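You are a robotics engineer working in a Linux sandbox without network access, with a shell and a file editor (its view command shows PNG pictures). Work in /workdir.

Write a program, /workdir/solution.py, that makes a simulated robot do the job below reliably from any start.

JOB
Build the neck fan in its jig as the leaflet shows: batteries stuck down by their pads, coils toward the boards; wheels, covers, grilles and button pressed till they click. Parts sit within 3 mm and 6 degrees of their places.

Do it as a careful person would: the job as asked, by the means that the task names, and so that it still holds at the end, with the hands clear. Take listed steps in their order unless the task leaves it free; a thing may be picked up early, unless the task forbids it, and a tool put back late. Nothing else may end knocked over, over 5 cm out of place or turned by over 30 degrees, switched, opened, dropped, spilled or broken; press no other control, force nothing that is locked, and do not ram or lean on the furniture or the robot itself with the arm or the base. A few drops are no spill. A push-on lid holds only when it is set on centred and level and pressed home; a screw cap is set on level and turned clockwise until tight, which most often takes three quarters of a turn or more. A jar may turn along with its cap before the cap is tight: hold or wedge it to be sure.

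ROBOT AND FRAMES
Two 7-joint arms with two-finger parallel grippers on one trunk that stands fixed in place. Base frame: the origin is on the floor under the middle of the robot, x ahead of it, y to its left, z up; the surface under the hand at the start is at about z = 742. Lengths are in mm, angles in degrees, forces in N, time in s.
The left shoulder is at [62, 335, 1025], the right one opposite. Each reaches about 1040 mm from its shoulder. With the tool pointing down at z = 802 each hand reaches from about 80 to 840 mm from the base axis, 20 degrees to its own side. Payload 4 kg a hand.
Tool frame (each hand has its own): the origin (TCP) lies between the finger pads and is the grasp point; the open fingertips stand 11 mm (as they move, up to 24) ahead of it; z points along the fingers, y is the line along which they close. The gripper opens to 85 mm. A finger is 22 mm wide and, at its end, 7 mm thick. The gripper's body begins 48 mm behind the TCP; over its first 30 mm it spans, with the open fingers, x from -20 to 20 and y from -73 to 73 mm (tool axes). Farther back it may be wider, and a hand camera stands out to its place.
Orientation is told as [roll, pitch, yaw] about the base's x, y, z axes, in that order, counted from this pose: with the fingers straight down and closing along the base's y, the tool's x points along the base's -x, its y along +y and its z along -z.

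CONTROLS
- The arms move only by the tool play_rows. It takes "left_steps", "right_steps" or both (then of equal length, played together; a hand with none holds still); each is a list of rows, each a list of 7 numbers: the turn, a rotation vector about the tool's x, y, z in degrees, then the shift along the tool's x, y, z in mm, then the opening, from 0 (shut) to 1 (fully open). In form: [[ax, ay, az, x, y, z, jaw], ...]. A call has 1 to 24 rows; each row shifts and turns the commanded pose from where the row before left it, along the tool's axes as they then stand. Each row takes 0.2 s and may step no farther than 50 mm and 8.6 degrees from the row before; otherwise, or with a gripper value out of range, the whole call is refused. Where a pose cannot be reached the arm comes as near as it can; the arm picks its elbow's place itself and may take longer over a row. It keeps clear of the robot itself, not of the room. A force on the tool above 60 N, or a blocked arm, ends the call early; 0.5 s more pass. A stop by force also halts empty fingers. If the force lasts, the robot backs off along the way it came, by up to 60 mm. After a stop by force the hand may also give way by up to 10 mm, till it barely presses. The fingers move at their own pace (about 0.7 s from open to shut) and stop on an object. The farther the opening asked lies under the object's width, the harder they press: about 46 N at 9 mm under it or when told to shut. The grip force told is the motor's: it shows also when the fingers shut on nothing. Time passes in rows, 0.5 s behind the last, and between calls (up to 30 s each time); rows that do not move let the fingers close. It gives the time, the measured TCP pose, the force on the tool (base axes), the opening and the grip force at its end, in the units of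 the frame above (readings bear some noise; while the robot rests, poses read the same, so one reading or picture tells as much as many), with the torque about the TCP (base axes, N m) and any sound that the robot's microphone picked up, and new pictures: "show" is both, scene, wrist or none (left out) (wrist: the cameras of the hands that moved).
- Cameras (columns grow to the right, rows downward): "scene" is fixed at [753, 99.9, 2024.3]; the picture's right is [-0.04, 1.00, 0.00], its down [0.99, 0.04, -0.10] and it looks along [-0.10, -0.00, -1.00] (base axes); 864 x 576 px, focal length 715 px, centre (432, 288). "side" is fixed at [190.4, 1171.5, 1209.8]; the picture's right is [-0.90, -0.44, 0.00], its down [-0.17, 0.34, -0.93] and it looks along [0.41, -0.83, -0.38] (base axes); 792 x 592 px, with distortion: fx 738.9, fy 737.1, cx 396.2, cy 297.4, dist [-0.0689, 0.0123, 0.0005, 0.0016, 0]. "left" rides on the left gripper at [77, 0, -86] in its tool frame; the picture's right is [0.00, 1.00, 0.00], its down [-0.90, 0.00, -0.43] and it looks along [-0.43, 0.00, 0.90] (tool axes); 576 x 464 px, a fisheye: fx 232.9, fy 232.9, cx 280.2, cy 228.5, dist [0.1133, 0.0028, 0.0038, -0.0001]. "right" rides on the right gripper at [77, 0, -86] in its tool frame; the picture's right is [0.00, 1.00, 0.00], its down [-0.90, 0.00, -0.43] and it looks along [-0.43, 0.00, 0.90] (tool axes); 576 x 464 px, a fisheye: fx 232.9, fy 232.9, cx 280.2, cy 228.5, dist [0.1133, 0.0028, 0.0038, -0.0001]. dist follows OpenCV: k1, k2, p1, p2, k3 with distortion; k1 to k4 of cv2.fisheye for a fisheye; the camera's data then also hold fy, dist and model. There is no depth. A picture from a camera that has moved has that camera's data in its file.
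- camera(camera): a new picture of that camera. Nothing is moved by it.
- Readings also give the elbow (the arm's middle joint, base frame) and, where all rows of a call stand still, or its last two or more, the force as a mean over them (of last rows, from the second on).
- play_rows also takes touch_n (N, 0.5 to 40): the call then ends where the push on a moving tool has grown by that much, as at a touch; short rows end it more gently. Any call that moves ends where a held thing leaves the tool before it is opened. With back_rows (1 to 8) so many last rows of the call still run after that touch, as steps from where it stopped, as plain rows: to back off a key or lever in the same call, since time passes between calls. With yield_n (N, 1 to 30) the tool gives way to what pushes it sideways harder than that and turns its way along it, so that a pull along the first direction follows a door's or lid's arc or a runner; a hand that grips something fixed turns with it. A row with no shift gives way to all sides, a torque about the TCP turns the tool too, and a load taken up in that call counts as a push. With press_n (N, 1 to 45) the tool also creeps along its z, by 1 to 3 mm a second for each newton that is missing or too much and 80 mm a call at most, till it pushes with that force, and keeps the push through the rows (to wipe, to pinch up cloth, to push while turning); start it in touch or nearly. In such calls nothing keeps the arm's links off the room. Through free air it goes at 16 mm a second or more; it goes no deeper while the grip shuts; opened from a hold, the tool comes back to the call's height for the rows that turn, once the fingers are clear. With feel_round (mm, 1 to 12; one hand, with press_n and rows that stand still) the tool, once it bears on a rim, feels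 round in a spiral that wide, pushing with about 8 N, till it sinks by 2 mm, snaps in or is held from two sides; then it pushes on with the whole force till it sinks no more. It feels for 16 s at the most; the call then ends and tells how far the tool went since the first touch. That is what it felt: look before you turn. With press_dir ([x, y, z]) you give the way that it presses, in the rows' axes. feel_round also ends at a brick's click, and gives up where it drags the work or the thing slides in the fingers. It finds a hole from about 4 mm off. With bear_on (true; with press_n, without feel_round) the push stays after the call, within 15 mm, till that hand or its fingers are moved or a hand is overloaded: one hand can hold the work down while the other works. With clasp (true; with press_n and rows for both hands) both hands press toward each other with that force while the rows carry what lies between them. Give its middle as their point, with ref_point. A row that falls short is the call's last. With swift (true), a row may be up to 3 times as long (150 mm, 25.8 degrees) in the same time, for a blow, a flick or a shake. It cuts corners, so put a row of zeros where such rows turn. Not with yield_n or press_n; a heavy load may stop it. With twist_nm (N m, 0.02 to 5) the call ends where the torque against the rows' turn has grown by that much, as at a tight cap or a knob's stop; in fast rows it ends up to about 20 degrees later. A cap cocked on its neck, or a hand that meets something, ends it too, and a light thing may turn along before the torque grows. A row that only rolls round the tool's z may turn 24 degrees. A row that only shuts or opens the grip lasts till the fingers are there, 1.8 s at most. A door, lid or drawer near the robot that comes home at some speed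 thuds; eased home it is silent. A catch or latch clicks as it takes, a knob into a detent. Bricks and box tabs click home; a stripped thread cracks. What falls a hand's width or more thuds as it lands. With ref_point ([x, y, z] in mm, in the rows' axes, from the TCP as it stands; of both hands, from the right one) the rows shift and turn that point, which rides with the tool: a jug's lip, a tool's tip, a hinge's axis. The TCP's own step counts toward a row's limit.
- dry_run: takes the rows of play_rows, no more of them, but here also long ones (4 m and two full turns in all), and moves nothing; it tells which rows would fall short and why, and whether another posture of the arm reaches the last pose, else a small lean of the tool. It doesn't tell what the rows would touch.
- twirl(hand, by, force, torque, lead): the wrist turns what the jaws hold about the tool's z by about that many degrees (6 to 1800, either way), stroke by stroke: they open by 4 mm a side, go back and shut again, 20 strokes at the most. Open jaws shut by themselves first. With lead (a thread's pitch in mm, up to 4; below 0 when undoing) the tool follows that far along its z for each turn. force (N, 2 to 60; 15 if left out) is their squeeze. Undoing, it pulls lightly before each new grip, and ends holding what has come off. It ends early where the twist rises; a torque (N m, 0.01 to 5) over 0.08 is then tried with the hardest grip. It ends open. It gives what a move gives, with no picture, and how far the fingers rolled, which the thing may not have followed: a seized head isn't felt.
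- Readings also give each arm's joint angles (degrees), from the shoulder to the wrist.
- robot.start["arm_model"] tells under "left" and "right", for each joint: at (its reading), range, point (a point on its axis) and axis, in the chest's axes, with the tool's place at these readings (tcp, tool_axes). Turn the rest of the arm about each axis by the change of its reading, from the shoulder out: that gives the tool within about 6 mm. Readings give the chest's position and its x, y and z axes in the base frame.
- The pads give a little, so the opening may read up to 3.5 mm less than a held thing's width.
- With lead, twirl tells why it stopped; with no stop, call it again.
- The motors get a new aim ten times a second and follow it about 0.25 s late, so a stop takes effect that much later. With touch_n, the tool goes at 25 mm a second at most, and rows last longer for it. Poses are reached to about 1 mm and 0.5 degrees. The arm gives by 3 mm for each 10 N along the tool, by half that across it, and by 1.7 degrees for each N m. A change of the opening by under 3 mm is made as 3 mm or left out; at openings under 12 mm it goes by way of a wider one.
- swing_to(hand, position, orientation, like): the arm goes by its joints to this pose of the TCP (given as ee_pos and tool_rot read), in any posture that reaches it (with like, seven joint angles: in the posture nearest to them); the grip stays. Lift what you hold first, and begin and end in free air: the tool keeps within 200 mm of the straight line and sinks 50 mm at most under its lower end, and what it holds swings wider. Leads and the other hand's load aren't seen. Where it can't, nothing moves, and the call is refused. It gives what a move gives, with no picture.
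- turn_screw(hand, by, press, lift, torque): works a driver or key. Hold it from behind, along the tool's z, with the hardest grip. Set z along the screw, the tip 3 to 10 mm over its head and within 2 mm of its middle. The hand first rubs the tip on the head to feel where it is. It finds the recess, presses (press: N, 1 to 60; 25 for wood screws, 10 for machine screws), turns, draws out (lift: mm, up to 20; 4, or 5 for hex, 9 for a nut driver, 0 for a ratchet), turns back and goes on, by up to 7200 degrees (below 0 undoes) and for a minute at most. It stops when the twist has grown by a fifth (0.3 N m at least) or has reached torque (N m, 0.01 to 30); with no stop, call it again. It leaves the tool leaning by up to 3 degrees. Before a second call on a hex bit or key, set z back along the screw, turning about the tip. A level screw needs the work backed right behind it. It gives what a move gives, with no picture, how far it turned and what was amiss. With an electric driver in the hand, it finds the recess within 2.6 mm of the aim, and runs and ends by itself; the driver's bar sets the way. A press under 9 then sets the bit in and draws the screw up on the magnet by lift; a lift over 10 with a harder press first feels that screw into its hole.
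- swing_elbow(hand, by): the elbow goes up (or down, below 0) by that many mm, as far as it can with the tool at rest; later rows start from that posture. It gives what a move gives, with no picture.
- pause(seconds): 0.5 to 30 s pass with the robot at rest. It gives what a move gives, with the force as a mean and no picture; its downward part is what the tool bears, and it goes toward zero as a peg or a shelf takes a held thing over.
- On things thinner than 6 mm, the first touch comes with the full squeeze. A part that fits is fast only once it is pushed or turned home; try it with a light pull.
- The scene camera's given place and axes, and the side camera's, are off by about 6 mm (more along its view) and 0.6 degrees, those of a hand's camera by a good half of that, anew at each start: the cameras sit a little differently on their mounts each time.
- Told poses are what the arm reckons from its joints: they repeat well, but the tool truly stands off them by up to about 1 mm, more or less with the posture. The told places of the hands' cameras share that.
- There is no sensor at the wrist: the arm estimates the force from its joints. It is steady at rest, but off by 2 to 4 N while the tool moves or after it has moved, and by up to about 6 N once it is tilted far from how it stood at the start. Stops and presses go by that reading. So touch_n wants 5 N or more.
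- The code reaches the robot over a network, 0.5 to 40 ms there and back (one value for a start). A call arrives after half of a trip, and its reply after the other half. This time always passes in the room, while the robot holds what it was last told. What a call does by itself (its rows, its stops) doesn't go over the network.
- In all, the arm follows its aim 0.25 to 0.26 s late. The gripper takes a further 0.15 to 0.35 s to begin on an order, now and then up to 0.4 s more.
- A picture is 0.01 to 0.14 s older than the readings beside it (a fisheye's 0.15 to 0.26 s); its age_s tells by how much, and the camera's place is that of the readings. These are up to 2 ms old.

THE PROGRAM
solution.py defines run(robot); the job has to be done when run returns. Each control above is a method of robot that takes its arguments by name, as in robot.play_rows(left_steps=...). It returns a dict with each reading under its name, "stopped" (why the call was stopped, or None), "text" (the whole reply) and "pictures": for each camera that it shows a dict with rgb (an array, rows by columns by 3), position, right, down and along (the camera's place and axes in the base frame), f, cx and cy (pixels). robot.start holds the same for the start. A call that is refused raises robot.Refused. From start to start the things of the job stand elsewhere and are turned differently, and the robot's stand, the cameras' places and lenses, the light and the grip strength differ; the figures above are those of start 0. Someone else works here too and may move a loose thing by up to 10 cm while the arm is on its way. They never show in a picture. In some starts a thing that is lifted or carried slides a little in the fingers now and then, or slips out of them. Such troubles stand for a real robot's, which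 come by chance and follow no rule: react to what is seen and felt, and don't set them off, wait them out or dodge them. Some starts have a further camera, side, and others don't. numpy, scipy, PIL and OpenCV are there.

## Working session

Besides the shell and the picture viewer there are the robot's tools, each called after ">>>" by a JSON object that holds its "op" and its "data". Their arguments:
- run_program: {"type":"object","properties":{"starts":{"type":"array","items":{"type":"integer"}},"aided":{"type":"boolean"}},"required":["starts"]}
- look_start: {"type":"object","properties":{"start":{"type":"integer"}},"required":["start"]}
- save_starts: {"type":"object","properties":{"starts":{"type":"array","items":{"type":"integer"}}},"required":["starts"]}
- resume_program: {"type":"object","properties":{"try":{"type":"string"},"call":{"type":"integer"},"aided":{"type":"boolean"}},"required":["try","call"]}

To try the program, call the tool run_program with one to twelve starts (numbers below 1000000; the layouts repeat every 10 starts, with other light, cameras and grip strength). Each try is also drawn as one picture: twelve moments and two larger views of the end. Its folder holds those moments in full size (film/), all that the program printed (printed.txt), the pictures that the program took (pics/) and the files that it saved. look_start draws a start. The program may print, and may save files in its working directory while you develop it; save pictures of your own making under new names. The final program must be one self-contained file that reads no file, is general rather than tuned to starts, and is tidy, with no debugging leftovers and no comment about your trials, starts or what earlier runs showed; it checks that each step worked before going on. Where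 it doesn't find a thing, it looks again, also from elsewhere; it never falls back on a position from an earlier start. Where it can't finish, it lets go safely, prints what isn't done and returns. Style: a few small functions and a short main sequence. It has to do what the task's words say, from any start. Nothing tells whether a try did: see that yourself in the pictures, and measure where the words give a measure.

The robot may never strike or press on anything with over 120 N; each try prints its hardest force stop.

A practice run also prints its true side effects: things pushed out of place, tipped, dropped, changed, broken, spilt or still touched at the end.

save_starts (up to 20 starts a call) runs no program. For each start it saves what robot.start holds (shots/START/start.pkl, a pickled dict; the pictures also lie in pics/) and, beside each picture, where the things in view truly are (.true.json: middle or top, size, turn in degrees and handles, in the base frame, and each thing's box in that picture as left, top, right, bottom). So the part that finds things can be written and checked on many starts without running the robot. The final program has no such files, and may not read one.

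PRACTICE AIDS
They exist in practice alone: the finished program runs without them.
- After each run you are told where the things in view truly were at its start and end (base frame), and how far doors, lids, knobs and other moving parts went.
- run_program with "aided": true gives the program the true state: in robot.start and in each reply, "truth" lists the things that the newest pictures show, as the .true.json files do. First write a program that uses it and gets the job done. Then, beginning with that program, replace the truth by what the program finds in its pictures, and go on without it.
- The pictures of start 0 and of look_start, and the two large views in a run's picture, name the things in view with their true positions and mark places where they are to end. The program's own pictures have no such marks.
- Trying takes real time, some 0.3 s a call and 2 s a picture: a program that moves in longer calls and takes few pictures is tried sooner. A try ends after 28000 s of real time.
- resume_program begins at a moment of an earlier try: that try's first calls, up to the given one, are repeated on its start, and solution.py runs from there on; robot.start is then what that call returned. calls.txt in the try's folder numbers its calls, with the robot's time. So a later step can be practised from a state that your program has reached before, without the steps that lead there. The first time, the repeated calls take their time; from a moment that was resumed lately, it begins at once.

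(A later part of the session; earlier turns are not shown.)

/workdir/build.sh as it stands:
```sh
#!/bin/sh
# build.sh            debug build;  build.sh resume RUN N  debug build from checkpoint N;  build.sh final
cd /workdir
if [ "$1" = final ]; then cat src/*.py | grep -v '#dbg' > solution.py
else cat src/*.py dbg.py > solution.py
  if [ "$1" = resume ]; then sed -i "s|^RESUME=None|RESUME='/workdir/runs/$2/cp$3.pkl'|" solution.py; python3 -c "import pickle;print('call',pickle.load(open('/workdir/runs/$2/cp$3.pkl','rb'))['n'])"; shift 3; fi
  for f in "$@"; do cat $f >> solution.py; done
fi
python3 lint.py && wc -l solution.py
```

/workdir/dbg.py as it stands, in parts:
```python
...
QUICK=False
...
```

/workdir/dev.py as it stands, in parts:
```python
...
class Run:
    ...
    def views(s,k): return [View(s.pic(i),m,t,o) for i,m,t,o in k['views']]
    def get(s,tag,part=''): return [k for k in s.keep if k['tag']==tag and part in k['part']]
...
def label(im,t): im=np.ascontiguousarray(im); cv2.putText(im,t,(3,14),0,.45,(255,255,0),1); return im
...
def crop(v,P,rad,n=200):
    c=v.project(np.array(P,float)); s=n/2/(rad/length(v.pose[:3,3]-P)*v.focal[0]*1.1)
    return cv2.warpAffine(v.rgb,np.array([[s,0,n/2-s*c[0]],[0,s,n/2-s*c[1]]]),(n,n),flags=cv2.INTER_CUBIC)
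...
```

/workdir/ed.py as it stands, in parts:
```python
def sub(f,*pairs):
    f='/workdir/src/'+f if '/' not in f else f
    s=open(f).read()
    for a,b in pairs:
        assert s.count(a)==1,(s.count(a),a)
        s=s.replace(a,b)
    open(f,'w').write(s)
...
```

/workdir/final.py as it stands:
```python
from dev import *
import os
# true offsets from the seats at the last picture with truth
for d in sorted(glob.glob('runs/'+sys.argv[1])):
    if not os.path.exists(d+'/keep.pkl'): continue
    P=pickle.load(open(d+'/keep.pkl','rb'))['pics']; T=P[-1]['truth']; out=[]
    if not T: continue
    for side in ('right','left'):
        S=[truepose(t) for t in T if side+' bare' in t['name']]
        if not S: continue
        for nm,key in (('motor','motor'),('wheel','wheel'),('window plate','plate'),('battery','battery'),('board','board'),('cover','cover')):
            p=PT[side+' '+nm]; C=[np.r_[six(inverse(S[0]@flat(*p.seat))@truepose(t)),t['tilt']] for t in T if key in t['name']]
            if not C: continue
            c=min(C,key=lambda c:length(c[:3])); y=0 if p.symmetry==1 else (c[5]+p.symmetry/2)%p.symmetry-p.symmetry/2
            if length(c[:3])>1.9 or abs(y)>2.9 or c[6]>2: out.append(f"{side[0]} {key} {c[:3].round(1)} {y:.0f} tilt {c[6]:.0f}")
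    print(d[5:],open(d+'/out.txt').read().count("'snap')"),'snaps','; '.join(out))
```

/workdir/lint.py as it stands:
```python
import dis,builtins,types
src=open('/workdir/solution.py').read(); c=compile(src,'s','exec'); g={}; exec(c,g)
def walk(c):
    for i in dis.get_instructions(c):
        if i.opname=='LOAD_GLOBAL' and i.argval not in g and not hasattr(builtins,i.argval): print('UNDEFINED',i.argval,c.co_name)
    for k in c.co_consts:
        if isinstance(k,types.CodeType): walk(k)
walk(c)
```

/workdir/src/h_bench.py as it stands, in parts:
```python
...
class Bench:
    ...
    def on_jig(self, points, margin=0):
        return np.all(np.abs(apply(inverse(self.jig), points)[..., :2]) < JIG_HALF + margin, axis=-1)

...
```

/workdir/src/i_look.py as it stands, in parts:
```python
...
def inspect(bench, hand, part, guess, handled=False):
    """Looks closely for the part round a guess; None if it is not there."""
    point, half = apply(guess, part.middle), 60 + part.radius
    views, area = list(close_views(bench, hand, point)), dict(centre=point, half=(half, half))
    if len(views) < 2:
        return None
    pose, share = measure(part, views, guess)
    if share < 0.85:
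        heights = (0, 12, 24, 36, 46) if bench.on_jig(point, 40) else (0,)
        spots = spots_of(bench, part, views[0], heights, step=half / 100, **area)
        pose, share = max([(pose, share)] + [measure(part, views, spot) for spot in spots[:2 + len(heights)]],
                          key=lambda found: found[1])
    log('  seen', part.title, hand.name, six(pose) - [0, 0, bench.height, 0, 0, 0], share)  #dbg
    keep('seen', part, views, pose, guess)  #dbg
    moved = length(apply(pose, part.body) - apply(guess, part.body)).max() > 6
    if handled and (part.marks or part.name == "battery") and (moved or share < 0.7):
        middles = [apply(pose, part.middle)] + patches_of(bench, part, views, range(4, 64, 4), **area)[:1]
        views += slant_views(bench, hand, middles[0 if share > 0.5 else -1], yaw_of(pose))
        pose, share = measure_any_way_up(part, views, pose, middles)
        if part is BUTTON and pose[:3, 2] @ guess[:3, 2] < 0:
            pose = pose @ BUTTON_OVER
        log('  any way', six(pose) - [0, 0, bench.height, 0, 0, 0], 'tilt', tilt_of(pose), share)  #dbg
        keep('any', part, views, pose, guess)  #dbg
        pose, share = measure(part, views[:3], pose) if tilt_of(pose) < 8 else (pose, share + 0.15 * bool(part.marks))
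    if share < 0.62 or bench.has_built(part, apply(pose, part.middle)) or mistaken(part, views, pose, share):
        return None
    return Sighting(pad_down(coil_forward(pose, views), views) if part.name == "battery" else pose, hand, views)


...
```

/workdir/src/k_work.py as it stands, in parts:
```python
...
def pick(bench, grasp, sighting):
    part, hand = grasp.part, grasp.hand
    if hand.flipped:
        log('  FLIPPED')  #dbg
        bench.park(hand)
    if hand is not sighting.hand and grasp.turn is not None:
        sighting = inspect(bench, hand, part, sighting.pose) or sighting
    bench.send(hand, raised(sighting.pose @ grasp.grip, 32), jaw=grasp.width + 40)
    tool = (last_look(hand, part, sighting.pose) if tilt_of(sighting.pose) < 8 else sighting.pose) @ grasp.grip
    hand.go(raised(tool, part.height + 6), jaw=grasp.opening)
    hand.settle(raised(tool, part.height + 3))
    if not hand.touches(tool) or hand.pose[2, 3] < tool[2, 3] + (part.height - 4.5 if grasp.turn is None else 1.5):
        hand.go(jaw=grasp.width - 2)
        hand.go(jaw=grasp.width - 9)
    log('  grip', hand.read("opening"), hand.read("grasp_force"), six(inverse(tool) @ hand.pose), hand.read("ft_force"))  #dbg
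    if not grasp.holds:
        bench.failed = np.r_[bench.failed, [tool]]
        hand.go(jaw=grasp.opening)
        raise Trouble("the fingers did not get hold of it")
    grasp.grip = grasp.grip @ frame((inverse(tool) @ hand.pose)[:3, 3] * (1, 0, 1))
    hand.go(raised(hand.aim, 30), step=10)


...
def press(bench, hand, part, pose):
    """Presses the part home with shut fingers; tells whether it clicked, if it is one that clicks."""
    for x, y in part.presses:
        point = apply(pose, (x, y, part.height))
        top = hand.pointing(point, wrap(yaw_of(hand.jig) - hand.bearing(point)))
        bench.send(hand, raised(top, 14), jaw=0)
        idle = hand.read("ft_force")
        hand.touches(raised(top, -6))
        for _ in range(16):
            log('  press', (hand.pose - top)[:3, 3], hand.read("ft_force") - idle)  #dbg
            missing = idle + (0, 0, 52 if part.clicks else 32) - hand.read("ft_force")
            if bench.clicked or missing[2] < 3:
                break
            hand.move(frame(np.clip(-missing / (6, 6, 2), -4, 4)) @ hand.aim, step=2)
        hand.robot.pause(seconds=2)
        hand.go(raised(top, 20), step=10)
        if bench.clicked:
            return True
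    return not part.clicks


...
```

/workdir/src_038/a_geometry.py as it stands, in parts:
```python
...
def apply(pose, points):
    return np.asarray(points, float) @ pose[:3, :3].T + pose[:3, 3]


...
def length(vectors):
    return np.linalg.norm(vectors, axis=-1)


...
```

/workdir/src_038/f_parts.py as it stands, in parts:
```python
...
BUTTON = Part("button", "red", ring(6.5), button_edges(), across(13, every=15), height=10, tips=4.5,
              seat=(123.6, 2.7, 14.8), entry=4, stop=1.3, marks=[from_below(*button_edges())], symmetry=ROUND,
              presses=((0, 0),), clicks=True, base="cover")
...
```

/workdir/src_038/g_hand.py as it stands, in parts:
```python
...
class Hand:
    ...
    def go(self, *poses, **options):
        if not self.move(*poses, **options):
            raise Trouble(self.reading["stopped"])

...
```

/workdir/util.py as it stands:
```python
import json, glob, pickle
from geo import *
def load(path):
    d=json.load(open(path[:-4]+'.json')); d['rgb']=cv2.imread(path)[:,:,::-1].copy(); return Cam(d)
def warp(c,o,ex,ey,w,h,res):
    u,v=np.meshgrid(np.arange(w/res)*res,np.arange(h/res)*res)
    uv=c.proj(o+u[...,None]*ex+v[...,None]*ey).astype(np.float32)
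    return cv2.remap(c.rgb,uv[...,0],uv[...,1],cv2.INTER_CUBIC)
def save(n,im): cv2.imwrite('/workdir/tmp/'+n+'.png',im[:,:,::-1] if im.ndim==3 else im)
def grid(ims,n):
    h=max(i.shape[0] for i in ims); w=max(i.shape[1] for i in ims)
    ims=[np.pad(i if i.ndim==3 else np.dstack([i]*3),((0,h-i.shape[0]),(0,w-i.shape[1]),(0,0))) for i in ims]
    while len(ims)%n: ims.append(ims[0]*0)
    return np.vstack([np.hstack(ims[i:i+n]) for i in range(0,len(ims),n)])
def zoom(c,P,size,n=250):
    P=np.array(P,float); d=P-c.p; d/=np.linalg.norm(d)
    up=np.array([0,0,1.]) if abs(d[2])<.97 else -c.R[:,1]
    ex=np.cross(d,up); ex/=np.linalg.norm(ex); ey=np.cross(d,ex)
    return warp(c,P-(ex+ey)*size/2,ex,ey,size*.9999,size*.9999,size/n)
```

>>> {"op": "run_program", "data": {"starts": [1010,1037,1065,1058], "aided": true}}

```text
start 1010: the program ran to its end; ended at 204 s after 98 calls; force stops 0; side effects: none; picture: runs/049_start1010/film.png
truly, at the start (base frame, mm): left bare shell middle [642.0, 320.0, 756.0], turned -84.0 degrees; blower motor middle [472.0, 174.0, 752.0], turned 168.0 degrees; window plate middle [697.0, 605.0, 750.0], turned -142.0 degrees; padded battery middle [870.0, -160.0, 755.0], turned 140.0 degrees; charging board middle [853.0, 471.0, 750.0], turned -64.0 degrees; right bare shell middle [710.0, -54.0, 756.0], turned -84.0 degrees; blower motor middle [744.0, -303.0, 752.0], turned 34.0 degrees; window plate middle [596.0, -311.0, 750.0], turned 4.0 degrees; padded battery middle [707.0, -377.0, 755.0], turned 131.0 degrees; control board middle [735.0, -243.0, 750.0], turned -55.0 degrees; neck band middle [575.0, 408.0, 751.0], turned -163.0 degrees; blower wheel middle [594.0, 691.0, 752.0], turned -60.0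 degrees; left shell cover middle [352.0, 285.0, 753.0], turned -170.0 degrees; blue intake grille middle [712.0, 412.0, 750.0], turned -76.0 degrees; blower wheel middle [958.0, -305.0, 752.0], turned 148.0 degrees; right shell cover middle [699.0, -154.0, 754.0], turned -89.0 degrees
truly, at the end (base frame, mm): left bare shell middle [642.0, 320.0, 756.0], turned -84.0 degrees; blower motor middle [472.0, 174.0, 752.0], turned 168.0 degrees; window plate middle [697.0, 605.0, 750.0], turned -142.0 degrees; padded battery middle [870.0, -160.0, 755.0], turned 140.0 degrees; charging board middle [853.0, 471.0, 750.0], turned -64.0 degrees; right bare shell middle [710.0, -54.0, 756.0], turned -84.0 degrees; blower motor middle [450.0, -42.0, 752.0], turned -117.0 degrees; window plate middle [596.0, -311.0, 750.0], turned 4.0 degrees; padded battery middle [707.0, -377.0, 755.0], turned 131.0 degrees; control board middle [735.0, -243.0, 750.0], turned -55.0 degrees; neck band middle [575.0, 408.0, 751.0], turned -163.0 degrees; blower wheel middle [594.0, 691.0, 752.0], turned -60.0 degrees; left shell cover middle [352.0, 285.0, 753.0], turned -170.0 degrees; blue intake grille middle [712.0, 412.0, 750.0], turned -76.0 degrees; blower wheel middle [958.0, -305.0, 752.0], turned 148.0 degrees; right shell cover middle [699.0, -154.0, 754.0], turned -89.0 degrees
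Stopped: it slipped out of the fingers.

start 1037: the program ran to its end; ended at 253 s after 127 calls; force stops 0; side effects: none; picture: runs/049_start1037/film.png
truly, at the start (base frame, mm): left bare shell middle [560.0, 189.0, 757.0], turned 100.0 degrees; blower motor middle [493.0, 486.0, 753.0], turned -47.0 degrees; window plate middle [641.0, 476.0, 751.0], turned 3.0 degrees; padded battery middle [466.0, -243.0, 755.0], turned -165.0 degrees; charging board middle [523.0, 422.0, 751.0], turned 10.0 degrees; right bare shell middle [499.0, -471.0, 757.0], turned -143.0 degrees; blower motor middle [825.0, -302.0, 753.0], turned 23.0 degrees; window plate middle [565.0, -323.0, 751.0], turned -100.0 degrees; padded battery middle [806.0, -484.0, 755.0], turned 108.0 degrees; control board middle [688.0, -434.0, 751.0], turned 110.0 degrees; neck band middle [905.0, 474.0, 752.0], turned -133.0 degrees; blower wheel middle [728.0, 276.0, 752.0], turned 109.0 degrees; left shell cover middle [580.0, 324.0, 753.0], turned -69.0 degrees; blue intake grille middle [765.0, 422.0, 750.0], turned -68.0 degrees; blower wheel middle [419.0, 48.0, 752.0], turned 110.0 degrees; right shell cover middle [702.0, -204.0, 755.0], turned 157.0 degrees
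truly, at the end (base frame, mm): left bare shell middle [560.0, 189.0, 757.0], turned 100.0 degrees; blower motor middle [493.0, 486.0, 753.0], turned -47.0 degrees; window plate middle [641.0, 476.0, 751.0], turned 3.0 degrees; padded battery middle [466.0, -243.0, 755.0], turned -165.0 degrees; charging board middle [523.0, 422.0, 751.0], turned 10.0 degrees; right bare shell middle [499.0, -471.0, 757.0], turned -143.0 degrees; blower motor middle [349.0, -35.0, 753.0], turned 114.0 degrees; window plate middle [565.0, -323.0, 751.0], turned -100.0 degrees; padded battery middle [806.0, -484.0, 755.0], turned 108.0 degrees; control board middle [688.0, -434.0, 751.0], turned 110.0 degrees; neck band middle [905.0, 474.0, 752.0], turned -133.0 degrees; blower wheel middle [728.0, 276.0, 752.0], turned 109.0 degrees; left shell cover middle [580.0, 324.0, 753.0], turned -69.0 degrees; blue intake grille middle [765.0, 422.0, 750.0], turned -68.0 degrees; blower wheel middle [419.0, 48.0, 752.0], turned 110.0 degrees; right shell cover middle [702.0, -204.0, 755.0], turned 157.0 degrees
tumbled [351.0, -37.0, 753.0] 0 114.0
Stopped: it slipped out of the fingers.

start 1065: the program ran to its end; ended at 527 s after 281 calls; force stops 0; side effects: none; picture: runs/049_start1065/film.png
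truly, at the start (base frame, mm): left bare shell middle [393.0, 328.0, 742.0], turned 94.0 degrees; blower motor middle [660.0, 410.0, 738.0], turned -39.0 degrees; window plate middle [813.0, 596.0, 736.0], turned -64.0 degrees; padded battery middle [442.0, -212.0, 741.0], turned -149.0 degrees; charging board middle [324.0, 549.0, 736.0], turned -62.0 degrees; right bare shell middle [590.0, -28.0, 742.0], turned -90.0 degrees; blower motor middle [489.0, -223.0, 738.0], turned -57.0 degrees; window plate middle [299.0, -28.0, 736.0], turned -62.0 degrees; padded battery middle [726.0, -63.0, 741.0], turned 101.0 degrees; control board middle [690.0, -301.0, 736.0], turned -54.0 degrees; neck band middle [797.0, 408.0, 737.0], turned -41.0 degrees; blower wheel middle [512.0, 677.0, 738.0], turned 132.0 degrees; left shell cover middle [466.0, 467.0, 739.0], turned 106.0 degrees; blue intake grille middle [735.0, 540.0, 736.0], turned 156.0 degrees; blower wheel middle [620.0, -198.0, 738.0], turned -91.0 degrees; right shell cover middle [590.0, -116.0, 740.0], turned -90.0 degrees
truly, at the end (base frame, mm): left bare shell middle [393.0, 328.0, 742.0], turned 94.0 degrees; blower motor middle [253.0, 781.0, 698.0], turned -106.0 degrees; window plate middle [813.0, 596.0, 736.0], turned -64.0 degrees; padded battery middle [442.0, -212.0, 741.0], turned -149.0 degrees; charging board middle [324.0, 549.0, 736.0], turned -62.0 degrees; right bare shell middle [590.0, -28.0, 742.0], turned -90.0 degrees; blower motor middle [454.0, -61.0, 738.0], turned 92.0 degrees; window plate middle [299.0, -28.0, 736.0], turned -62.0 degrees; padded battery middle [726.0, -63.0, 741.0], turned 101.0 degrees; control board middle [690.0, -301.0, 736.0], turned -54.0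 degrees; neck band middle [797.0, 408.0, 737.0], turned -41.0 degrees; blower wheel middle [512.0, 677.0, 738.0], turned 132.0 degrees; left shell cover middle [466.0, 467.0, 739.0], turned 106.0 degrees; blue intake grille middle [735.0, 540.0, 736.0], turned 156.0 degrees; blower wheel middle [620.0, -198.0, 738.0], turned -91.0 degrees; right shell cover middle [590.0, -116.0, 740.0], turned -90.0 degrees
tumbled [436.0, -6.0, 738.0] 0 -129.0
tumbled [460.0, -61.0, 738.0] 0 27.0
tumbled [437.0, -10.0, 738.0] 0 -32.0
tumbled [454.0, -61.0, 738.0] 0 92.0
tumbled [580.0, 531.0, 712.0] 175 -113.0
Stopped: done.

start 1058: the program ran to its end; ended at 485 s after 257 calls; force stops 0; side effects: nf motor l on the floor; picture: runs/049_start1058/film.png
truly, at the start (base frame, mm): left bare shell middle [412.0, 214.0, 755.0], turned 167.0 degrees; blower motor middle [540.0, 548.0, 751.0], turned -108.0 degrees; window plate middle [838.0, 455.0, 749.0], turned 57.0 degrees; padded battery middle [605.0, 112.0, 766.0], turned -92.0 degrees; charging board middle [657.0, 359.0, 749.0], turned 48.0 degrees; right bare shell middle [537.0, -120.0, 755.0], turned -77.0 degrees; blower motor middle [548.0, -281.0, 751.0], turned 165.0 degrees; window plate middle [963.0, -139.0, 749.0], turned -104.0 degrees; padded battery middle [835.0, -305.0, 754.0], turned 165.0 degrees; control board middle [646.0, -242.0, 749.0], turned 158.0 degrees; neck band middle [695.0, 626.0, 750.0], turned -135.0 degrees; blower wheel middle [439.0, 523.0, 750.0], turned -60.0 degrees; left shell cover middle [596.0, 448.0, 752.0], turned -78.0 degrees; blue intake grille middle [754.0, 417.0, 749.0], turned 45.0 degrees; blower wheel middle [537.0, -356.0, 750.0],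 turned 25.0 degrees; right shell cover middle [769.0, -142.0, 753.0], turned 101.0 degrees
truly, at the end (base frame, mm): left bare shell middle [412.0, 214.0, 755.0], turned 167.0 degrees; blower motor middle [298.0, -509.0, 723.0], turned -85.0 degrees; window plate middle [838.0, 455.0, 749.0], turned 57.0 degrees; padded battery middle [440.0, 50.0, 754.0], turned -96.0 degrees; charging board middle [657.0, 359.0, 749.0], turned 48.0 degrees; right bare shell middle [537.0, -120.0, 755.0], turned -77.0 degrees; blower motor middle [278.0, -355.0, 738.0], turned -85.0 degrees; window plate middle [963.0, -139.0, 749.0], turned -104.0 degrees; padded battery middle [835.0, -305.0, 754.0], turned 165.0 degrees; control board middle [646.0, -242.0, 749.0], turned 158.0 degrees; neck band middle [695.0, 626.0, 750.0], turned -135.0 degrees; blower wheel middle [439.0, 523.0, 750.0], turned -60.0 degrees; left shell cover middle [596.0, 448.0, 752.0], turned -78.0 degrees; blue intake grille middle [754.0, 417.0, 749.0], turned 45.0 degrees; blower wheel middle [537.0, -356.0, 750.0], turned 25.0 degrees; right shell cover middle [769.0, -142.0, 753.0], turned 101.0 degrees
tumbled [702.0, -270.0, 751.0] 0 -129.0
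tumbled [691.0, -371.0, 726.0] 176 -62.0
tumbled [364.0, 68.0, 751.0] 0 -67.0
tumbled [639.0, -421.0, 726.0] 175 10.0
Stopped: done.
```

```bash
cd /workdir && python3 - <<'EOF'
from dev import *
ims=[]
for d in sorted(glob.glob('runs/044_*')):
    r=Run(d[5:])
    for k in r.get('tumbled'):
        V=r.views(k); row=[label(crop(v,k['pose'][:3,3],40 if i==0 else 20,140),f"{k['extra']['tilt']}") for i,v in enumerate(V)]
        ims+=(row+[row[0]*0]*8)[:8]
save('a',grid(ims,8))
EOF
```

```text
Traceback (most recent call last):
  File "<stdin>", line 8, in <module>
  File "/workdir/util.py", line 11, in grid
    h=max(i.shape[0] for i in ims); w=max(i.shape[1] for i in ims)
ValueError: max() iterable argument is empty
```

View /workdir/tmp/a.png

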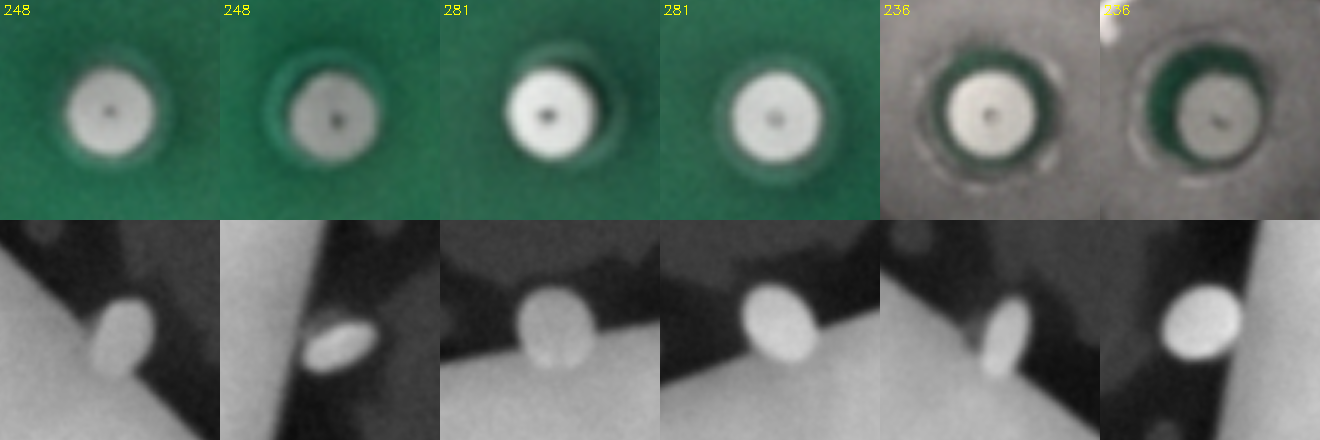

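```bash
cd /workdir && sed -n '/^def pick/,/^def bring/p' src/k_work.py | grep -n -A8 "hand.touches(tool)" | cut -c1-170; python3 - <<'EOF'
from ed import *
sub('i_look.py',("""    moved = length(apply(pose, part.body) - apply(guess, part.body)).max() > 6
    if handled and (part.marks or part.name == "battery") and (moved or share < 0.7):
""","""    doubt = share < 0.7 or length(apply(pose, part.body) - apply(guess, part.body)).max() > 6
    doubt |= part is BUTTON and not bench.on_jig(point)  # from above it looks much the same on its side
    if handled and doubt and (part.marks or part.name == "battery"):
"""))
sub('k_work.py',("""        hand.go(jaw=grasp.width - 2)
        hand.go(jaw=grasp.width - 9)
""","""        with suppress(Trouble):
            hand.go(jaw=grasp.width - 2)
            hand.go(jaw=grasp.width - 9)
"""),("""    if not grasp.holds:
        bench.failed""","""    if hand.reading["stopped"] or not grasp.holds:
        bench.failed"""),
("""    for _ in range(16):
        if QUICK and _ > 9: break  #dbg
""","""    for _ in range(40):
"""))
EOF
./build.sh
```

```text
12:    if not hand.touches(tool) or hand.pose[2, 3] < tool[2, 3] + (part.height - 4.5 if grasp.turn is None else 1.5):
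13-        hand.go(jaw=grasp.width - 2)
14-        hand.go(jaw=grasp.width - 9)
15-    log('  grip', hand.read("opening"), hand.read("grasp_force"), six(inverse(tool) @ hand.pose), hand.read("ft_force"))  #dbg
16-    if not grasp.holds:
17-        bench.failed = np.r_[bench.failed, [tool]]
18-        hand.go(jaw=grasp.opening)
19-        raise Trouble("the fingers did not get hold of it")
20-    grasp.grip = grasp.grip @ frame((inverse(tool) @ hand.pose)[:3, 3] * (1, 0, 1))
1513 solution.py
```

>>> {"op": "run_program", "data": {"starts": [84,87,23,1010,1037,1065,1058,1020,1007,1089], "aided": true}}

```text
start 84: the program ran to its end; ended at 1913 s after 1148 calls; force stops 0; side effects: none; picture: runs/050_start84/film.png
truly, at the start (base frame, mm): left bare shell middle [693.0, 178.0, 760.0], turned -105.0 degrees; blower motor middle [718.0, 533.0, 756.0], turned 18.0 degrees; window plate middle [498.0, 222.0, 754.0], turned -76.0 degrees; padded battery middle [549.0, -388.0, 759.0], turned 94.0 degrees; charging board middle [849.0, 156.0, 754.0], turned -44.0 degrees; right bare shell middle [447.0, -157.0, 760.0], turned -42.0 degrees; blower motor middle [612.0, -443.0, 756.0], turned 6.0 degrees; window plate middle [630.0, -333.0, 754.0], turned -86.0 degrees; padded battery middle [701.0, -329.0, 759.0], turned -101.0 degrees; control board middle [659.0, -402.0, 754.0], turned -71.0 degrees; neck band middle [844.0, 429.0, 755.0], turned -46.0 degrees; blower wheel middle [371.0, 201.0, 755.0], turned 24.0 degrees; left shell cover middle [752.0, 292.0, 756.0], turned -97.0 degrees; blue intake grille middle [642.0, 422.0, 753.0], turned -158.0 degrees; blower wheel middle [517.0, -494.0, 755.0], turned 31.0 degrees; right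 shell cover middle [695.0, -200.0, 758.0], turned 62.0 degrees
truly, at the end (base frame, mm): left bare shell middle [656.0, 52.0, 772.0], turned -93.0 degrees; blower motor middle [586.0, 61.0, 770.0], turned 14.0 degrees; window plate middle [586.0, 61.0, 785.0], turned -92.0 degrees; padded battery middle [645.0, -93.0, 773.0], turned -3.0 degrees; charging board middle [710.0, 52.0, 776.0], turned -93.0 degrees; right bare shell middle [648.0, -87.0, 772.0], turned -93.0 degrees; blower motor middle [579.0, -89.0, 770.0], turned 18.0 degrees; window plate middle [579.0, -89.0, 785.0], turned -94.0 degrees; padded battery middle [654.0, 57.0, 773.0], turned -3.0 degrees; control board middle [702.0, -93.0, 776.0], turned -93.0 degrees; neck band middle [754.0, -23.0, 773.0], turned -93.0 degrees; blower wheel middle [586.0, 61.0, 773.0], turned -39.0 degrees; left shell cover middle [655.0, 52.0, 787.0], turned -93.0 degrees; blue intake grille middle [587.0, 61.0, 796.0], turned -176.0 degrees; blower wheel middle [579.0, -89.0, 773.0], turned 69.0 degrees; right shell cover middle [648.0, -87.0, 788.0], turned -93.0 degrees
right wheel: it is no longer where it was
left board: it slipped out of the fingers
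right grille: it slipped out of the fingers
right grille: the fingers did not get hold of it
The neck fan is built.

start 87: the program ran to its end; ended at 2095 s after 1241 calls; force stops 0; side effects: none; picture: runs/050_start87/film.png
truly, at the start (base frame, mm): left bare shell middle [560.0, 189.0, 760.0], turned 100.0 degrees; blower motor middle [493.0, 486.0, 756.0], turned -47.0 degrees; window plate middle [641.0, 476.0, 754.0], turned 3.0 degrees; padded battery middle [466.0, -243.0, 759.0], turned -165.0 degrees; charging board middle [523.0, 422.0, 754.0], turned 10.0 degrees; right bare shell middle [499.0, -471.0, 760.0], turned -143.0 degrees; blower motor middle [825.0, -302.0, 756.0], turned 23.0 degrees; window plate middle [565.0, -323.0, 754.0], turned -100.0 degrees; padded battery middle [806.0, -484.0, 759.0], turned 108.0 degrees; control board middle [688.0, -434.0, 754.0], turned 110.0 degrees; neck band middle [905.0, 474.0, 755.0], turned -133.0 degrees; blower wheel middle [728.0, 276.0, 755.0], turned 109.0 degrees; left shell cover middle [580.0, 324.0, 756.0], turned -69.0 degrees; blue intake grille middle [765.0, 422.0, 753.0], turned -68.0 degrees; blower wheel middle [419.0, 48.0, 755.0], turned 110.0 degrees; right shell cover middle [702.0, -204.0, 758.0], turned 157.0 degrees
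truly, at the end (base frame, mm): left bare shell middle [620.0, 84.0, 772.0], turned -89.0 degrees; blower motor middle [551.0, 88.0, 770.0], turned -60.0 degrees; window plate middle [551.0, 89.0, 785.0], turned 1.0 degrees; padded battery middle [618.0, 90.0, 773.0], turned 1.0 degrees; charging board middle [674.0, 89.0, 776.0], turned -88.0 degrees; right bare shell middle [623.0, -54.0, 772.0], turned -89.0 degrees; blower motor middle [554.0, -62.0, 770.0], turned -33.0 degrees; window plate middle [554.0, -62.0, 785.0], turned -89.0 degrees; padded battery middle [622.0, -60.0, 773.0], turned 1.0 degrees; control board middle [679.0, -56.0, 776.0], turned -89.0 degrees; neck band middle [724.0, 18.0, 773.0], turned -89.0 degrees; blower wheel middle [551.0, 88.0, 773.0], turned 109.0 degrees; left shell cover middle [620.0, 84.0, 787.0], turned -88.0 degrees; blue intake grille middle [550.0, 88.0, 796.0], turned -81.0 degrees; blower wheel middle [554.0, -62.0, 773.0], turned -83.0 degrees; right shell cover middle [623.0, -54.0, 788.0], turned -89.0 degrees
right shell: it slid in the fingers
right motor: it slipped out of the fingers
right wheel: it slipped out of the fingers
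The neck fan is built.

start 23: the program ran to its end; ended at 1957 s after 1173 calls; force stops 0; side effects: none; picture: runs/050_start23/film.png
truly, at the start (base frame, mm): left bare shell middle [476.0, 27.0, 756.0], turned -171.0 degrees; blower motor middle [627.0, 367.0, 752.0], turned 133.0 degrees; window plate middle [522.0, 430.0, 750.0], turned 82.0 degrees; padded battery middle [668.0, -307.0, 755.0], turned 59.0 degrees; charging board middle [655.0, 103.0, 750.0], turned -35.0 degrees; right bare shell middle [388.0, -191.0, 756.0], turned 0.0 degrees; blower motor middle [606.0, -471.0, 752.0], turned -168.0 degrees; window plate middle [695.0, -529.0, 750.0], turned -178.0 degrees; padded battery middle [738.0, -215.0, 761.0], turned 91.0 degrees; control board middle [731.0, -315.0, 750.0], turned 169.0 degrees; neck band middle [717.0, 252.0, 751.0], turned -174.0 degrees; blower wheel middle [690.0, 471.0, 752.0], turned 141.0 degrees; left shell cover middle [481.0, 257.0, 753.0], turned -102.0 degrees; blue intake grille middle [932.0, 283.0, 750.0], turned 26.0 degrees; blower wheel middle [815.0, -329.0, 752.0], turned -97.0 degrees; right shell cover middle [391.0, -434.0, 754.0], turned -30.0 degrees
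truly, at the end (base frame, mm): left bare shell middle [633.0, 0.0, 768.0], turned -87.0 degrees; blower motor middle [565.0, 2.0, 766.0], turned 136.0 degrees; window plate middle [564.0, 2.0, 782.0], turned 3.0 degrees; padded battery middle [640.0, -144.0, 769.0], turned 3.0 degrees; charging board middle [689.0, 6.0, 772.0], turned -87.0 degrees; right bare shell middle [641.0, -139.0, 768.0], turned -87.0 degrees; blower motor middle [572.0, -148.0, 766.0], turned -149.0 degrees; window plate middle [572.0, -148.0, 782.0], turned -177.0 degrees; padded battery middle [632.0, 6.0, 769.0], turned 3.0 degrees; control board middle [695.0, -140.0, 772.0], turned -87.0 degrees; neck band middle [740.0, -64.0, 769.0], turned -87.0 degrees; blower wheel middle [565.0, 2.0, 769.0], turned 129.0 degrees; left shell cover middle [633.0, 0.0, 783.0], turned -87.0 degrees; blue intake grille middle [564.0, 2.0, 792.0], turned -27.0 degrees; blower wheel middle [572.0, -148.0, 769.0], turned 160.0 degrees; right shell cover middle [641.0, -139.0, 784.0], turned -87.0 degrees
right wheel: the fingers did not get hold of it
neck band: it is no longer where it was
neck band: it slipped out of the fingers
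right cover: it slid in the fingers
The neck fan is built.

start 1010: the program ran to its end; ended at 2006 s after 1202 calls; force stops 0; side effects: none; picture: runs/050_start1010/film.png
truly, at the start (base frame, mm): left bare shell middle [642.0, 320.0, 756.0], turned -84.0 degrees; blower motor middle [472.0, 174.0, 752.0], turned 168.0 degrees; window plate middle [697.0, 605.0, 750.0], turned -142.0 degrees; padded battery middle [870.0, -160.0, 755.0], turned 140.0 degrees; charging board middle [853.0, 471.0, 750.0], turned -64.0 degrees; right bare shell middle [710.0, -54.0, 756.0], turned -84.0 degrees; blower motor middle [744.0, -303.0, 752.0], turned 34.0 degrees; window plate middle [596.0, -311.0, 750.0], turned 4.0 degrees; padded battery middle [707.0, -377.0, 755.0], turned 131.0 degrees; control board middle [735.0, -243.0, 750.0], turned -55.0 degrees; neck band middle [575.0, 408.0, 751.0], turned -163.0 degrees; blower wheel middle [594.0, 691.0, 752.0], turned -60.0 degrees; left shell cover middle [352.0, 285.0, 753.0], turned -170.0 degrees; blue intake grille middle [712.0, 412.0, 750.0], turned -76.0 degrees; blower wheel middle [958.0, -305.0, 752.0], turned 148.0 degrees; right shell cover middle [699.0, -154.0, 754.0], turned -89.0 degrees
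truly, at the end (base frame, mm): left bare shell middle [649.0, 200.0, 768.0], turned -84.0 degrees; blower motor middle [580.0, 198.0, 766.0], turned -171.0 degrees; window plate middle [580.0, 199.0, 782.0], turned -173.0 degrees; padded battery middle [646.0, 206.0, 769.0], turned 6.0 degrees; charging board middle [703.0, 209.0, 772.0], turned -83.0 degrees; right bare shell middle [664.0, 62.0, 768.0], turned -84.0 degrees; blower motor middle [595.0, 50.0, 766.0], turned 39.0 degrees; window plate middle [595.0, 50.0, 782.0], turned 7.0 degrees; padded battery middle [663.0, 57.0, 769.0], turned 6.0 degrees; control board middle [718.0, 65.0, 772.0], turned -84.0 degrees; neck band middle [758.0, 143.0, 769.0], turned -84.0 degrees; blower wheel middle [580.0, 198.0, 769.0], turned -65.0 degrees; left shell cover middle [649.0, 200.0, 783.0], turned -84.0 degrees; blue intake grille middle [579.0, 198.0, 792.0], turned -70.0 degrees; blower wheel middle [595.0, 50.0, 769.0], turned 168.0 degrees; right shell cover middle [664.0, 62.0, 784.0], turned -84.0 degrees
left wheel: it slipped out of the fingers
left board: it slipped out of the fingers
right grille: it slipped out of the fingers
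The neck fan is built.

start 1037: the program ran to its end; ended at 2134 s after 1288 calls; force stops 0; side effects: none; picture: runs/050_start1037/film.png
truly, at the start (base frame, mm): left bare shell middle [560.0, 189.0, 757.0], turned 100.0 degrees; blower motor middle [493.0, 486.0, 753.0], turned -47.0 degrees; window plate middle [641.0, 476.0, 751.0], turned 3.0 degrees; padded battery middle [466.0, -243.0, 755.0], turned -165.0 degrees; charging board middle [523.0, 422.0, 751.0], turned 10.0 degrees; right bare shell middle [499.0, -471.0, 757.0], turned -143.0 degrees; blower motor middle [825.0, -302.0, 753.0], turned 23.0 degrees; window plate middle [565.0, -323.0, 751.0], turned -100.0 degrees; padded battery middle [806.0, -484.0, 755.0], turned 108.0 degrees; control board middle [688.0, -434.0, 751.0], turned 110.0 degrees; neck band middle [905.0, 474.0, 752.0], turned -133.0 degrees; blower wheel middle [728.0, 276.0, 752.0], turned 109.0 degrees; left shell cover middle [580.0, 324.0, 753.0], turned -69.0 degrees; blue intake grille middle [765.0, 422.0, 750.0], turned -68.0 degrees; blower wheel middle [419.0, 48.0, 752.0], turned 110.0 degrees; right shell cover middle [702.0, -204.0, 755.0], turned 157.0 degrees
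truly, at the end (base frame, mm): left bare shell middle [620.0, 85.0, 769.0], turned -89.0 degrees; blower motor middle [551.0, 90.0, 767.0], turned -60.0 degrees; window plate middle [551.0, 90.0, 782.0], turned 1.0 degrees; padded battery middle [619.0, 91.0, 769.0], turned 0.0 degrees; charging board middle [674.0, 89.0, 773.0], turned -89.0 degrees; right bare shell middle [623.0, -54.0, 769.0], turned -88.0 degrees; blower motor middle [554.0, -62.0, 767.0], turned -32.0 degrees; window plate middle [555.0, -62.0, 782.0], turned -88.0 degrees; padded battery middle [621.0, -60.0, 769.0], turned 1.0 degrees; control board middle [678.0, -55.0, 773.0], turned -84.0 degrees; neck band middle [724.0, 18.0, 770.0], turned -89.0 degrees; blower wheel middle [551.0, 90.0, 770.0], turned 107.0 degrees; left shell cover middle [620.0, 85.0, 783.0], turned -89.0 degrees; blue intake grille middle [551.0, 90.0, 792.0], turned -82.0 degrees; blower wheel middle [554.0, -62.0, 770.0], turned 70.0 degrees; right shell cover middle [623.0, -54.0, 785.0], turned -88.0 degrees
left shell: the fingers did not get hold of it
left shell: it slid in the fingers
right motor: it slipped out of the fingers
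The neck fan is built.

start 1065: the program ran to its end; ended at 2019 s after 1208 calls; force stops 0; side effects: none; picture: runs/050_start1065/film.png
truly, at the start (base frame, mm): left bare shell middle [393.0, 328.0, 742.0], turned 94.0 degrees; blower motor middle [660.0, 410.0, 738.0], turned -39.0 degrees; window plate middle [813.0, 596.0, 736.0], turned -64.0 degrees; padded battery middle [442.0, -212.0, 741.0], turned -149.0 degrees; charging board middle [324.0, 549.0, 736.0], turned -62.0 degrees; right bare shell middle [590.0, -28.0, 742.0], turned -90.0 degrees; blower motor middle [489.0, -223.0, 738.0], turned -57.0 degrees; window plate middle [299.0, -28.0, 736.0], turned -62.0 degrees; padded battery middle [726.0, -63.0, 741.0], turned 101.0 degrees; control board middle [690.0, -301.0, 736.0], turned -54.0 degrees; neck band middle [797.0, 408.0, 737.0], turned -41.0 degrees; blower wheel middle [512.0, 677.0, 738.0], turned 132.0 degrees; left shell cover middle [466.0, 467.0, 739.0], turned 106.0 degrees; blue intake grille middle [735.0, 540.0, 736.0], turned 156.0 degrees; blower wheel middle [620.0, -198.0, 738.0], turned -91.0 degrees; right shell cover middle [590.0, -116.0, 740.0], turned -90.0 degrees
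truly, at the end (base frame, mm): left bare shell middle [583.0, 230.0, 754.0], turned -90.0 degrees; blower motor middle [513.0, 236.0, 752.0], turned -74.0 degrees; window plate middle [513.0, 237.0, 768.0], turned 171.0 degrees; padded battery middle [581.0, 86.0, 755.0], turned 1.0 degrees; charging board middle [638.0, 234.0, 758.0], turned -91.0 degrees; right bare shell middle [583.0, 91.0, 754.0], turned -90.0 degrees; blower motor middle [514.0, 85.0, 752.0], turned -40.0 degrees; window plate middle [514.0, 85.0, 768.0], turned -1.0 degrees; padded battery middle [581.0, 236.0, 755.0], turned 0.0 degrees; control board middle [638.0, 89.0, 758.0], turned -90.0 degrees; neck band middle [685.0, 162.0, 755.0], turned -90.0 degrees; blower wheel middle [513.0, 236.0, 755.0], turned 66.0 degrees; left shell cover middle [583.0, 230.0, 769.0], turned -89.0 degrees; blue intake grille middle [513.0, 235.0, 778.0], turned 142.0 degrees; blower wheel middle [514.0, 85.0, 755.0], turned -108.0 degrees; right shell cover middle [583.0, 91.0, 770.0], turned -90.0 degrees
The neck fan is built.

start 1058: the program ran to its end; ended at 1992 s after 1185 calls; force stops 0; side effects: none; picture: runs/050_start1058/film.png
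truly, at the start (base frame, mm): left bare shell middle [412.0, 214.0, 755.0], turned 167.0 degrees; blower motor middle [540.0, 548.0, 751.0], turned -108.0 degrees; window plate middle [838.0, 455.0, 749.0], turned 57.0 degrees; padded battery middle [605.0, 112.0, 766.0], turned -92.0 degrees; charging board middle [657.0, 359.0, 749.0], turned 48.0 degrees; right bare shell middle [537.0, -120.0, 755.0], turned -77.0 degrees; blower motor middle [548.0, -281.0, 751.0], turned 165.0 degrees; window plate middle [963.0, -139.0, 749.0], turned -104.0 degrees; padded battery middle [835.0, -305.0, 754.0], turned 165.0 degrees; control board middle [646.0, -242.0, 749.0], turned 158.0 degrees; neck band middle [695.0, 626.0, 750.0], turned -135.0 degrees; blower wheel middle [439.0, 523.0, 750.0], turned -60.0 degrees; left shell cover middle [596.0, 448.0, 752.0], turned -78.0 degrees; blue intake grille middle [754.0, 417.0, 749.0], turned 45.0 degrees; blower wheel middle [537.0, -356.0, 750.0], turned 25.0 degrees; right shell cover middle [769.0, -142.0, 753.0], turned 101.0 degrees
truly, at the end (base frame, mm): left bare shell middle [619.0, 211.0, 767.0], turned -84.0 degrees; blower motor middle [549.0, 210.0, 765.0], turned -132.0 degrees; window plate middle [550.0, 210.0, 780.0], turned 96.0 degrees; padded battery middle [616.0, 217.0, 768.0], turned 6.0 degrees; charging board middle [674.0, 220.0, 771.0], turned -84.0 degrees; right bare shell middle [632.0, 73.0, 767.0], turned -84.0 degrees; blower motor middle [564.0, 61.0, 765.0], turned 167.0 degrees; window plate middle [564.0, 61.0, 780.0], turned -175.0 degrees; padded battery middle [631.0, 67.0, 768.0], turned 5.0 degrees; control board middle [687.0, 76.0, 771.0], turned -84.0 degrees;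 neck band middle [727.0, 153.0, 768.0], turned -84.0 degrees; blower wheel middle [549.0, 210.0, 768.0], turned -98.0 degrees; left shell cover middle [619.0, 211.0, 782.0], turned -84.0 degrees; blue intake grille middle [549.0, 210.0, 791.0], turned 51.0 degrees; blower wheel middle [564.0, 61.0, 768.0], turned 40.0 degrees; right shell cover middle [632.0, 73.0, 783.0], turned -85.0 degrees
right motor: it is no longer where it was
right window plate: it slipped out of the fingers
neck band: it does not go into its seat
The neck fan is built.

start 1020: the program ran to its end; ended at 1960 s after 1142 calls; force stops 0; side effects: none; picture: runs/050_start1020/film.png
truly, at the start (base frame, mm): left bare shell middle [642.0, 320.0, 756.0], turned -84.0 degrees; blower motor middle [472.0, 174.0, 751.0], turned 168.0 degrees; window plate middle [697.0, 605.0, 749.0], turned -142.0 degrees; padded battery middle [870.0, -160.0, 754.0], turned 140.0 degrees; charging board middle [853.0, 471.0, 749.0], turned -64.0 degrees; right bare shell middle [710.0, -54.0, 756.0], turned -84.0 degrees; blower motor middle [744.0, -303.0, 751.0], turned 34.0 degrees; window plate middle [596.0, -311.0, 749.0], turned 4.0 degrees; padded battery middle [707.0, -377.0, 754.0], turned 131.0 degrees; control board middle [735.0, -243.0, 749.0], turned -55.0 degrees; neck band middle [575.0, 408.0, 751.0], turned -163.0 degrees; blower wheel middle [594.0, 691.0, 751.0], turned -60.0 degrees; left shell cover middle [352.0, 285.0, 752.0], turned -170.0 degrees; blue intake grille middle [712.0, 412.0, 749.0], turned -76.0 degrees; blower wheel middle [958.0, -305.0, 751.0], turned 148.0 degrees; right shell cover middle [699.0, -154.0, 754.0], turned -89.0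 degrees
truly, at the end (base frame, mm): left bare shell middle [649.0, 200.0, 768.0], turned -84.0 degrees; blower motor middle [579.0, 198.0, 765.0], turned -170.0 degrees; window plate middle [579.0, 198.0, 781.0], turned -173.0 degrees; padded battery middle [645.0, 205.0, 768.0], turned 6.0 degrees; charging board middle [702.0, 209.0, 771.0], turned -84.0 degrees; right bare shell middle [664.0, 62.0, 768.0], turned -84.0 degrees; blower motor middle [596.0, 49.0, 766.0], turned 40.0 degrees; window plate middle [597.0, 49.0, 781.0], turned 6.0 degrees; padded battery middle [663.0, 56.0, 768.0], turned 7.0 degrees; control board middle [719.0, 65.0, 771.0], turned -84.0 degrees; neck band middle [758.0, 142.0, 769.0], turned -83.0 degrees; blower wheel middle [579.0, 198.0, 769.0], turned -85.0 degrees; left shell cover middle [649.0, 200.0, 782.0], turned -83.0 degrees; blue intake grille middle [579.0, 198.0, 791.0], turned -70.0 degrees; blower wheel middle [596.0, 49.0, 769.0], turned 168.0 degrees; right shell cover middle [664.0, 62.0, 784.0], turned -84.0 degrees
right motor: it is no longer where it was
The neck fan is built.

start 1007: the program ran to its end; ended at 2010 s after 1198 calls; force stops 0; side effects: none; picture: runs/050_start1007/film.png
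truly, at the start (base frame, mm): left bare shell middle [560.0, 189.0, 761.0], turned 100.0 degrees; blower motor middle [493.0, 486.0, 756.0], turned -47.0 degrees; window plate middle [641.0, 476.0, 754.0], turned 3.0 degrees; padded battery middle [466.0, -243.0, 759.0], turned -165.0 degrees; charging board middle [523.0, 422.0, 754.0], turned 10.0 degrees; right bare shell middle [499.0, -471.0, 761.0], turned -143.0 degrees; blower motor middle [825.0, -302.0, 756.0], turned 23.0 degrees; window plate middle [565.0, -323.0, 754.0], turned -100.0 degrees; padded battery middle [806.0, -484.0, 759.0], turned 108.0 degrees; control board middle [688.0, -434.0, 754.0], turned 110.0 degrees; neck band middle [905.0, 474.0, 756.0], turned -133.0 degrees; blower wheel middle [728.0, 276.0, 756.0], turned 109.0 degrees; left shell cover middle [580.0, 324.0, 757.0], turned -69.0 degrees; blue intake grille middle [765.0, 422.0, 754.0], turned -68.0 degrees; blower wheel middle [419.0, 48.0, 756.0], turned 110.0 degrees; right shell cover middle [702.0, -204.0, 759.0], turned 157.0 degrees
truly, at the end (base frame, mm): left bare shell middle [620.0, 85.0, 773.0], turned -89.0 degrees; blower motor middle [550.0, 89.0, 770.0], turned -60.0 degrees; window plate middle [550.0, 89.0, 786.0], turned 2.0 degrees; padded battery middle [618.0, 90.0, 773.0], turned 1.0 degrees; charging board middle [675.0, 89.0, 776.0], turned -89.0 degrees; right bare shell middle [623.0, -54.0, 773.0], turned -89.0 degrees; blower motor middle [554.0, -61.0, 770.0], turned -33.0 degrees; window plate middle [554.0, -61.0, 786.0], turned -89.0 degrees; padded battery middle [622.0, -59.0, 773.0], turned 1.0 degrees; control board middle [679.0, -55.0, 776.0], turned -89.0 degrees; neck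 band middle [724.0, 17.0, 774.0], turned -88.0 degrees; blower wheel middle [550.0, 89.0, 773.0], turned 108.0 degrees; left shell cover middle [620.0, 85.0, 787.0], turned -89.0 degrees; blue intake grille middle [550.0, 89.0, 796.0], turned -66.0 degrees; blower wheel middle [554.0, -61.0, 773.0], turned 74.0 degrees; right shell cover middle [623.0, -54.0, 789.0], turned -89.0 degrees
left shell: it slid in the fingers
right board: it is no longer where it was
The neck fan is built.

start 1089: the program ran to its end; ended at 1942 s after 1153 calls; force stops 0; side effects: none; picture: runs/050_start1089/film.png
truly, at the start (base frame, mm): left bare shell middle [669.0, 287.0, 757.0], turned -89.0 degrees; blower motor middle [528.0, 406.0, 753.0], turned 20.0 degrees; window plate middle [633.0, 518.0, 751.0], turned -173.0 degrees; padded battery middle [539.0, -274.0, 756.0], turned 135.0 degrees; charging board middle [527.0, 278.0, 751.0], turned 153.0 degrees; right bare shell middle [741.0, -61.0, 757.0], turned -85.0 degrees; blower motor middle [557.0, -81.0, 753.0], turned 151.0 degrees; window plate middle [560.0, -397.0, 751.0], turned -30.0 degrees; padded battery middle [765.0, -366.0, 756.0], turned -107.0 degrees; control board middle [699.0, -327.0, 751.0], turned -131.0 degrees; neck band middle [830.0, 543.0, 752.0], turned 152.0 degrees; blower wheel middle [705.0, 593.0, 752.0], turned 6.0 degrees; left shell cover middle [713.0, 396.0, 754.0], turned -92.0 degrees; blue intake grille middle [477.0, 523.0, 751.0], turned -18.0 degrees; blower wheel middle [487.0, 32.0, 752.0], turned 85.0 degrees; right shell cover middle [683.0, -171.0, 755.0], turned -93.0 degrees
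truly, at the end (base frame, mm): left bare shell middle [641.0, 173.0, 769.0], turned -85.0 degrees; blower motor middle [571.0, 173.0, 767.0], turned 10.0 degrees; window plate middle [571.0, 173.0, 782.0], turned -175.0 degrees; padded battery middle [638.0, 179.0, 770.0], turned 5.0 degrees; charging board middle [695.0, 181.0, 773.0], turned -85.0 degrees; right bare shell middle [654.0, 35.0, 769.0], turned -85.0 degrees; blower motor middle [586.0, 24.0, 767.0], turned 126.0 degrees; window plate middle [586.0, 23.0, 782.0], turned 6.0 degrees; padded battery middle [652.0, 29.0, 770.0], turned 5.0 degrees; control board middle [708.0, 37.0, 773.0], turned -85.0 degrees; neck band middle [749.0, 114.0, 770.0], turned -85.0 degrees; blower wheel middle [571.0, 173.0, 770.0], turned -1.0 degrees; left shell cover middle [641.0, 173.0, 784.0], turned -85.0 degrees; blue intake grille middle [572.0, 173.0, 793.0], turned -43.0 degrees; blower wheel middle [586.0, 24.0, 770.0], turned 116.0 degrees; right shell cover middle [654.0, 35.0, 785.0], turned -85.0 degrees
The neck fan is built.
```

```bash
cd /workdir; n=$(ls runs | tail -1 | cut -c1-3); echo $n; python3 final.py "$n*"; ./build.sh final
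```

```text
050
050_start1007 7 snaps 
050_start1010 7 snaps 
050_start1020 7 snaps l battery [-2.1 -0.2  0. ] 0 tilt 0
050_start1037 7 snaps r board [ 0.2 -0.3  0.4] 4 tilt 0
050_start1058 7 snaps 
050_start1065 7 snaps l plate [-0.6  1.4  1.3] -9 tilt 0
050_start1089 7 snaps 
050_start23 7 snaps 
050_start84 7 snaps 
050_start87 7 snaps 
1432 solution.py
```

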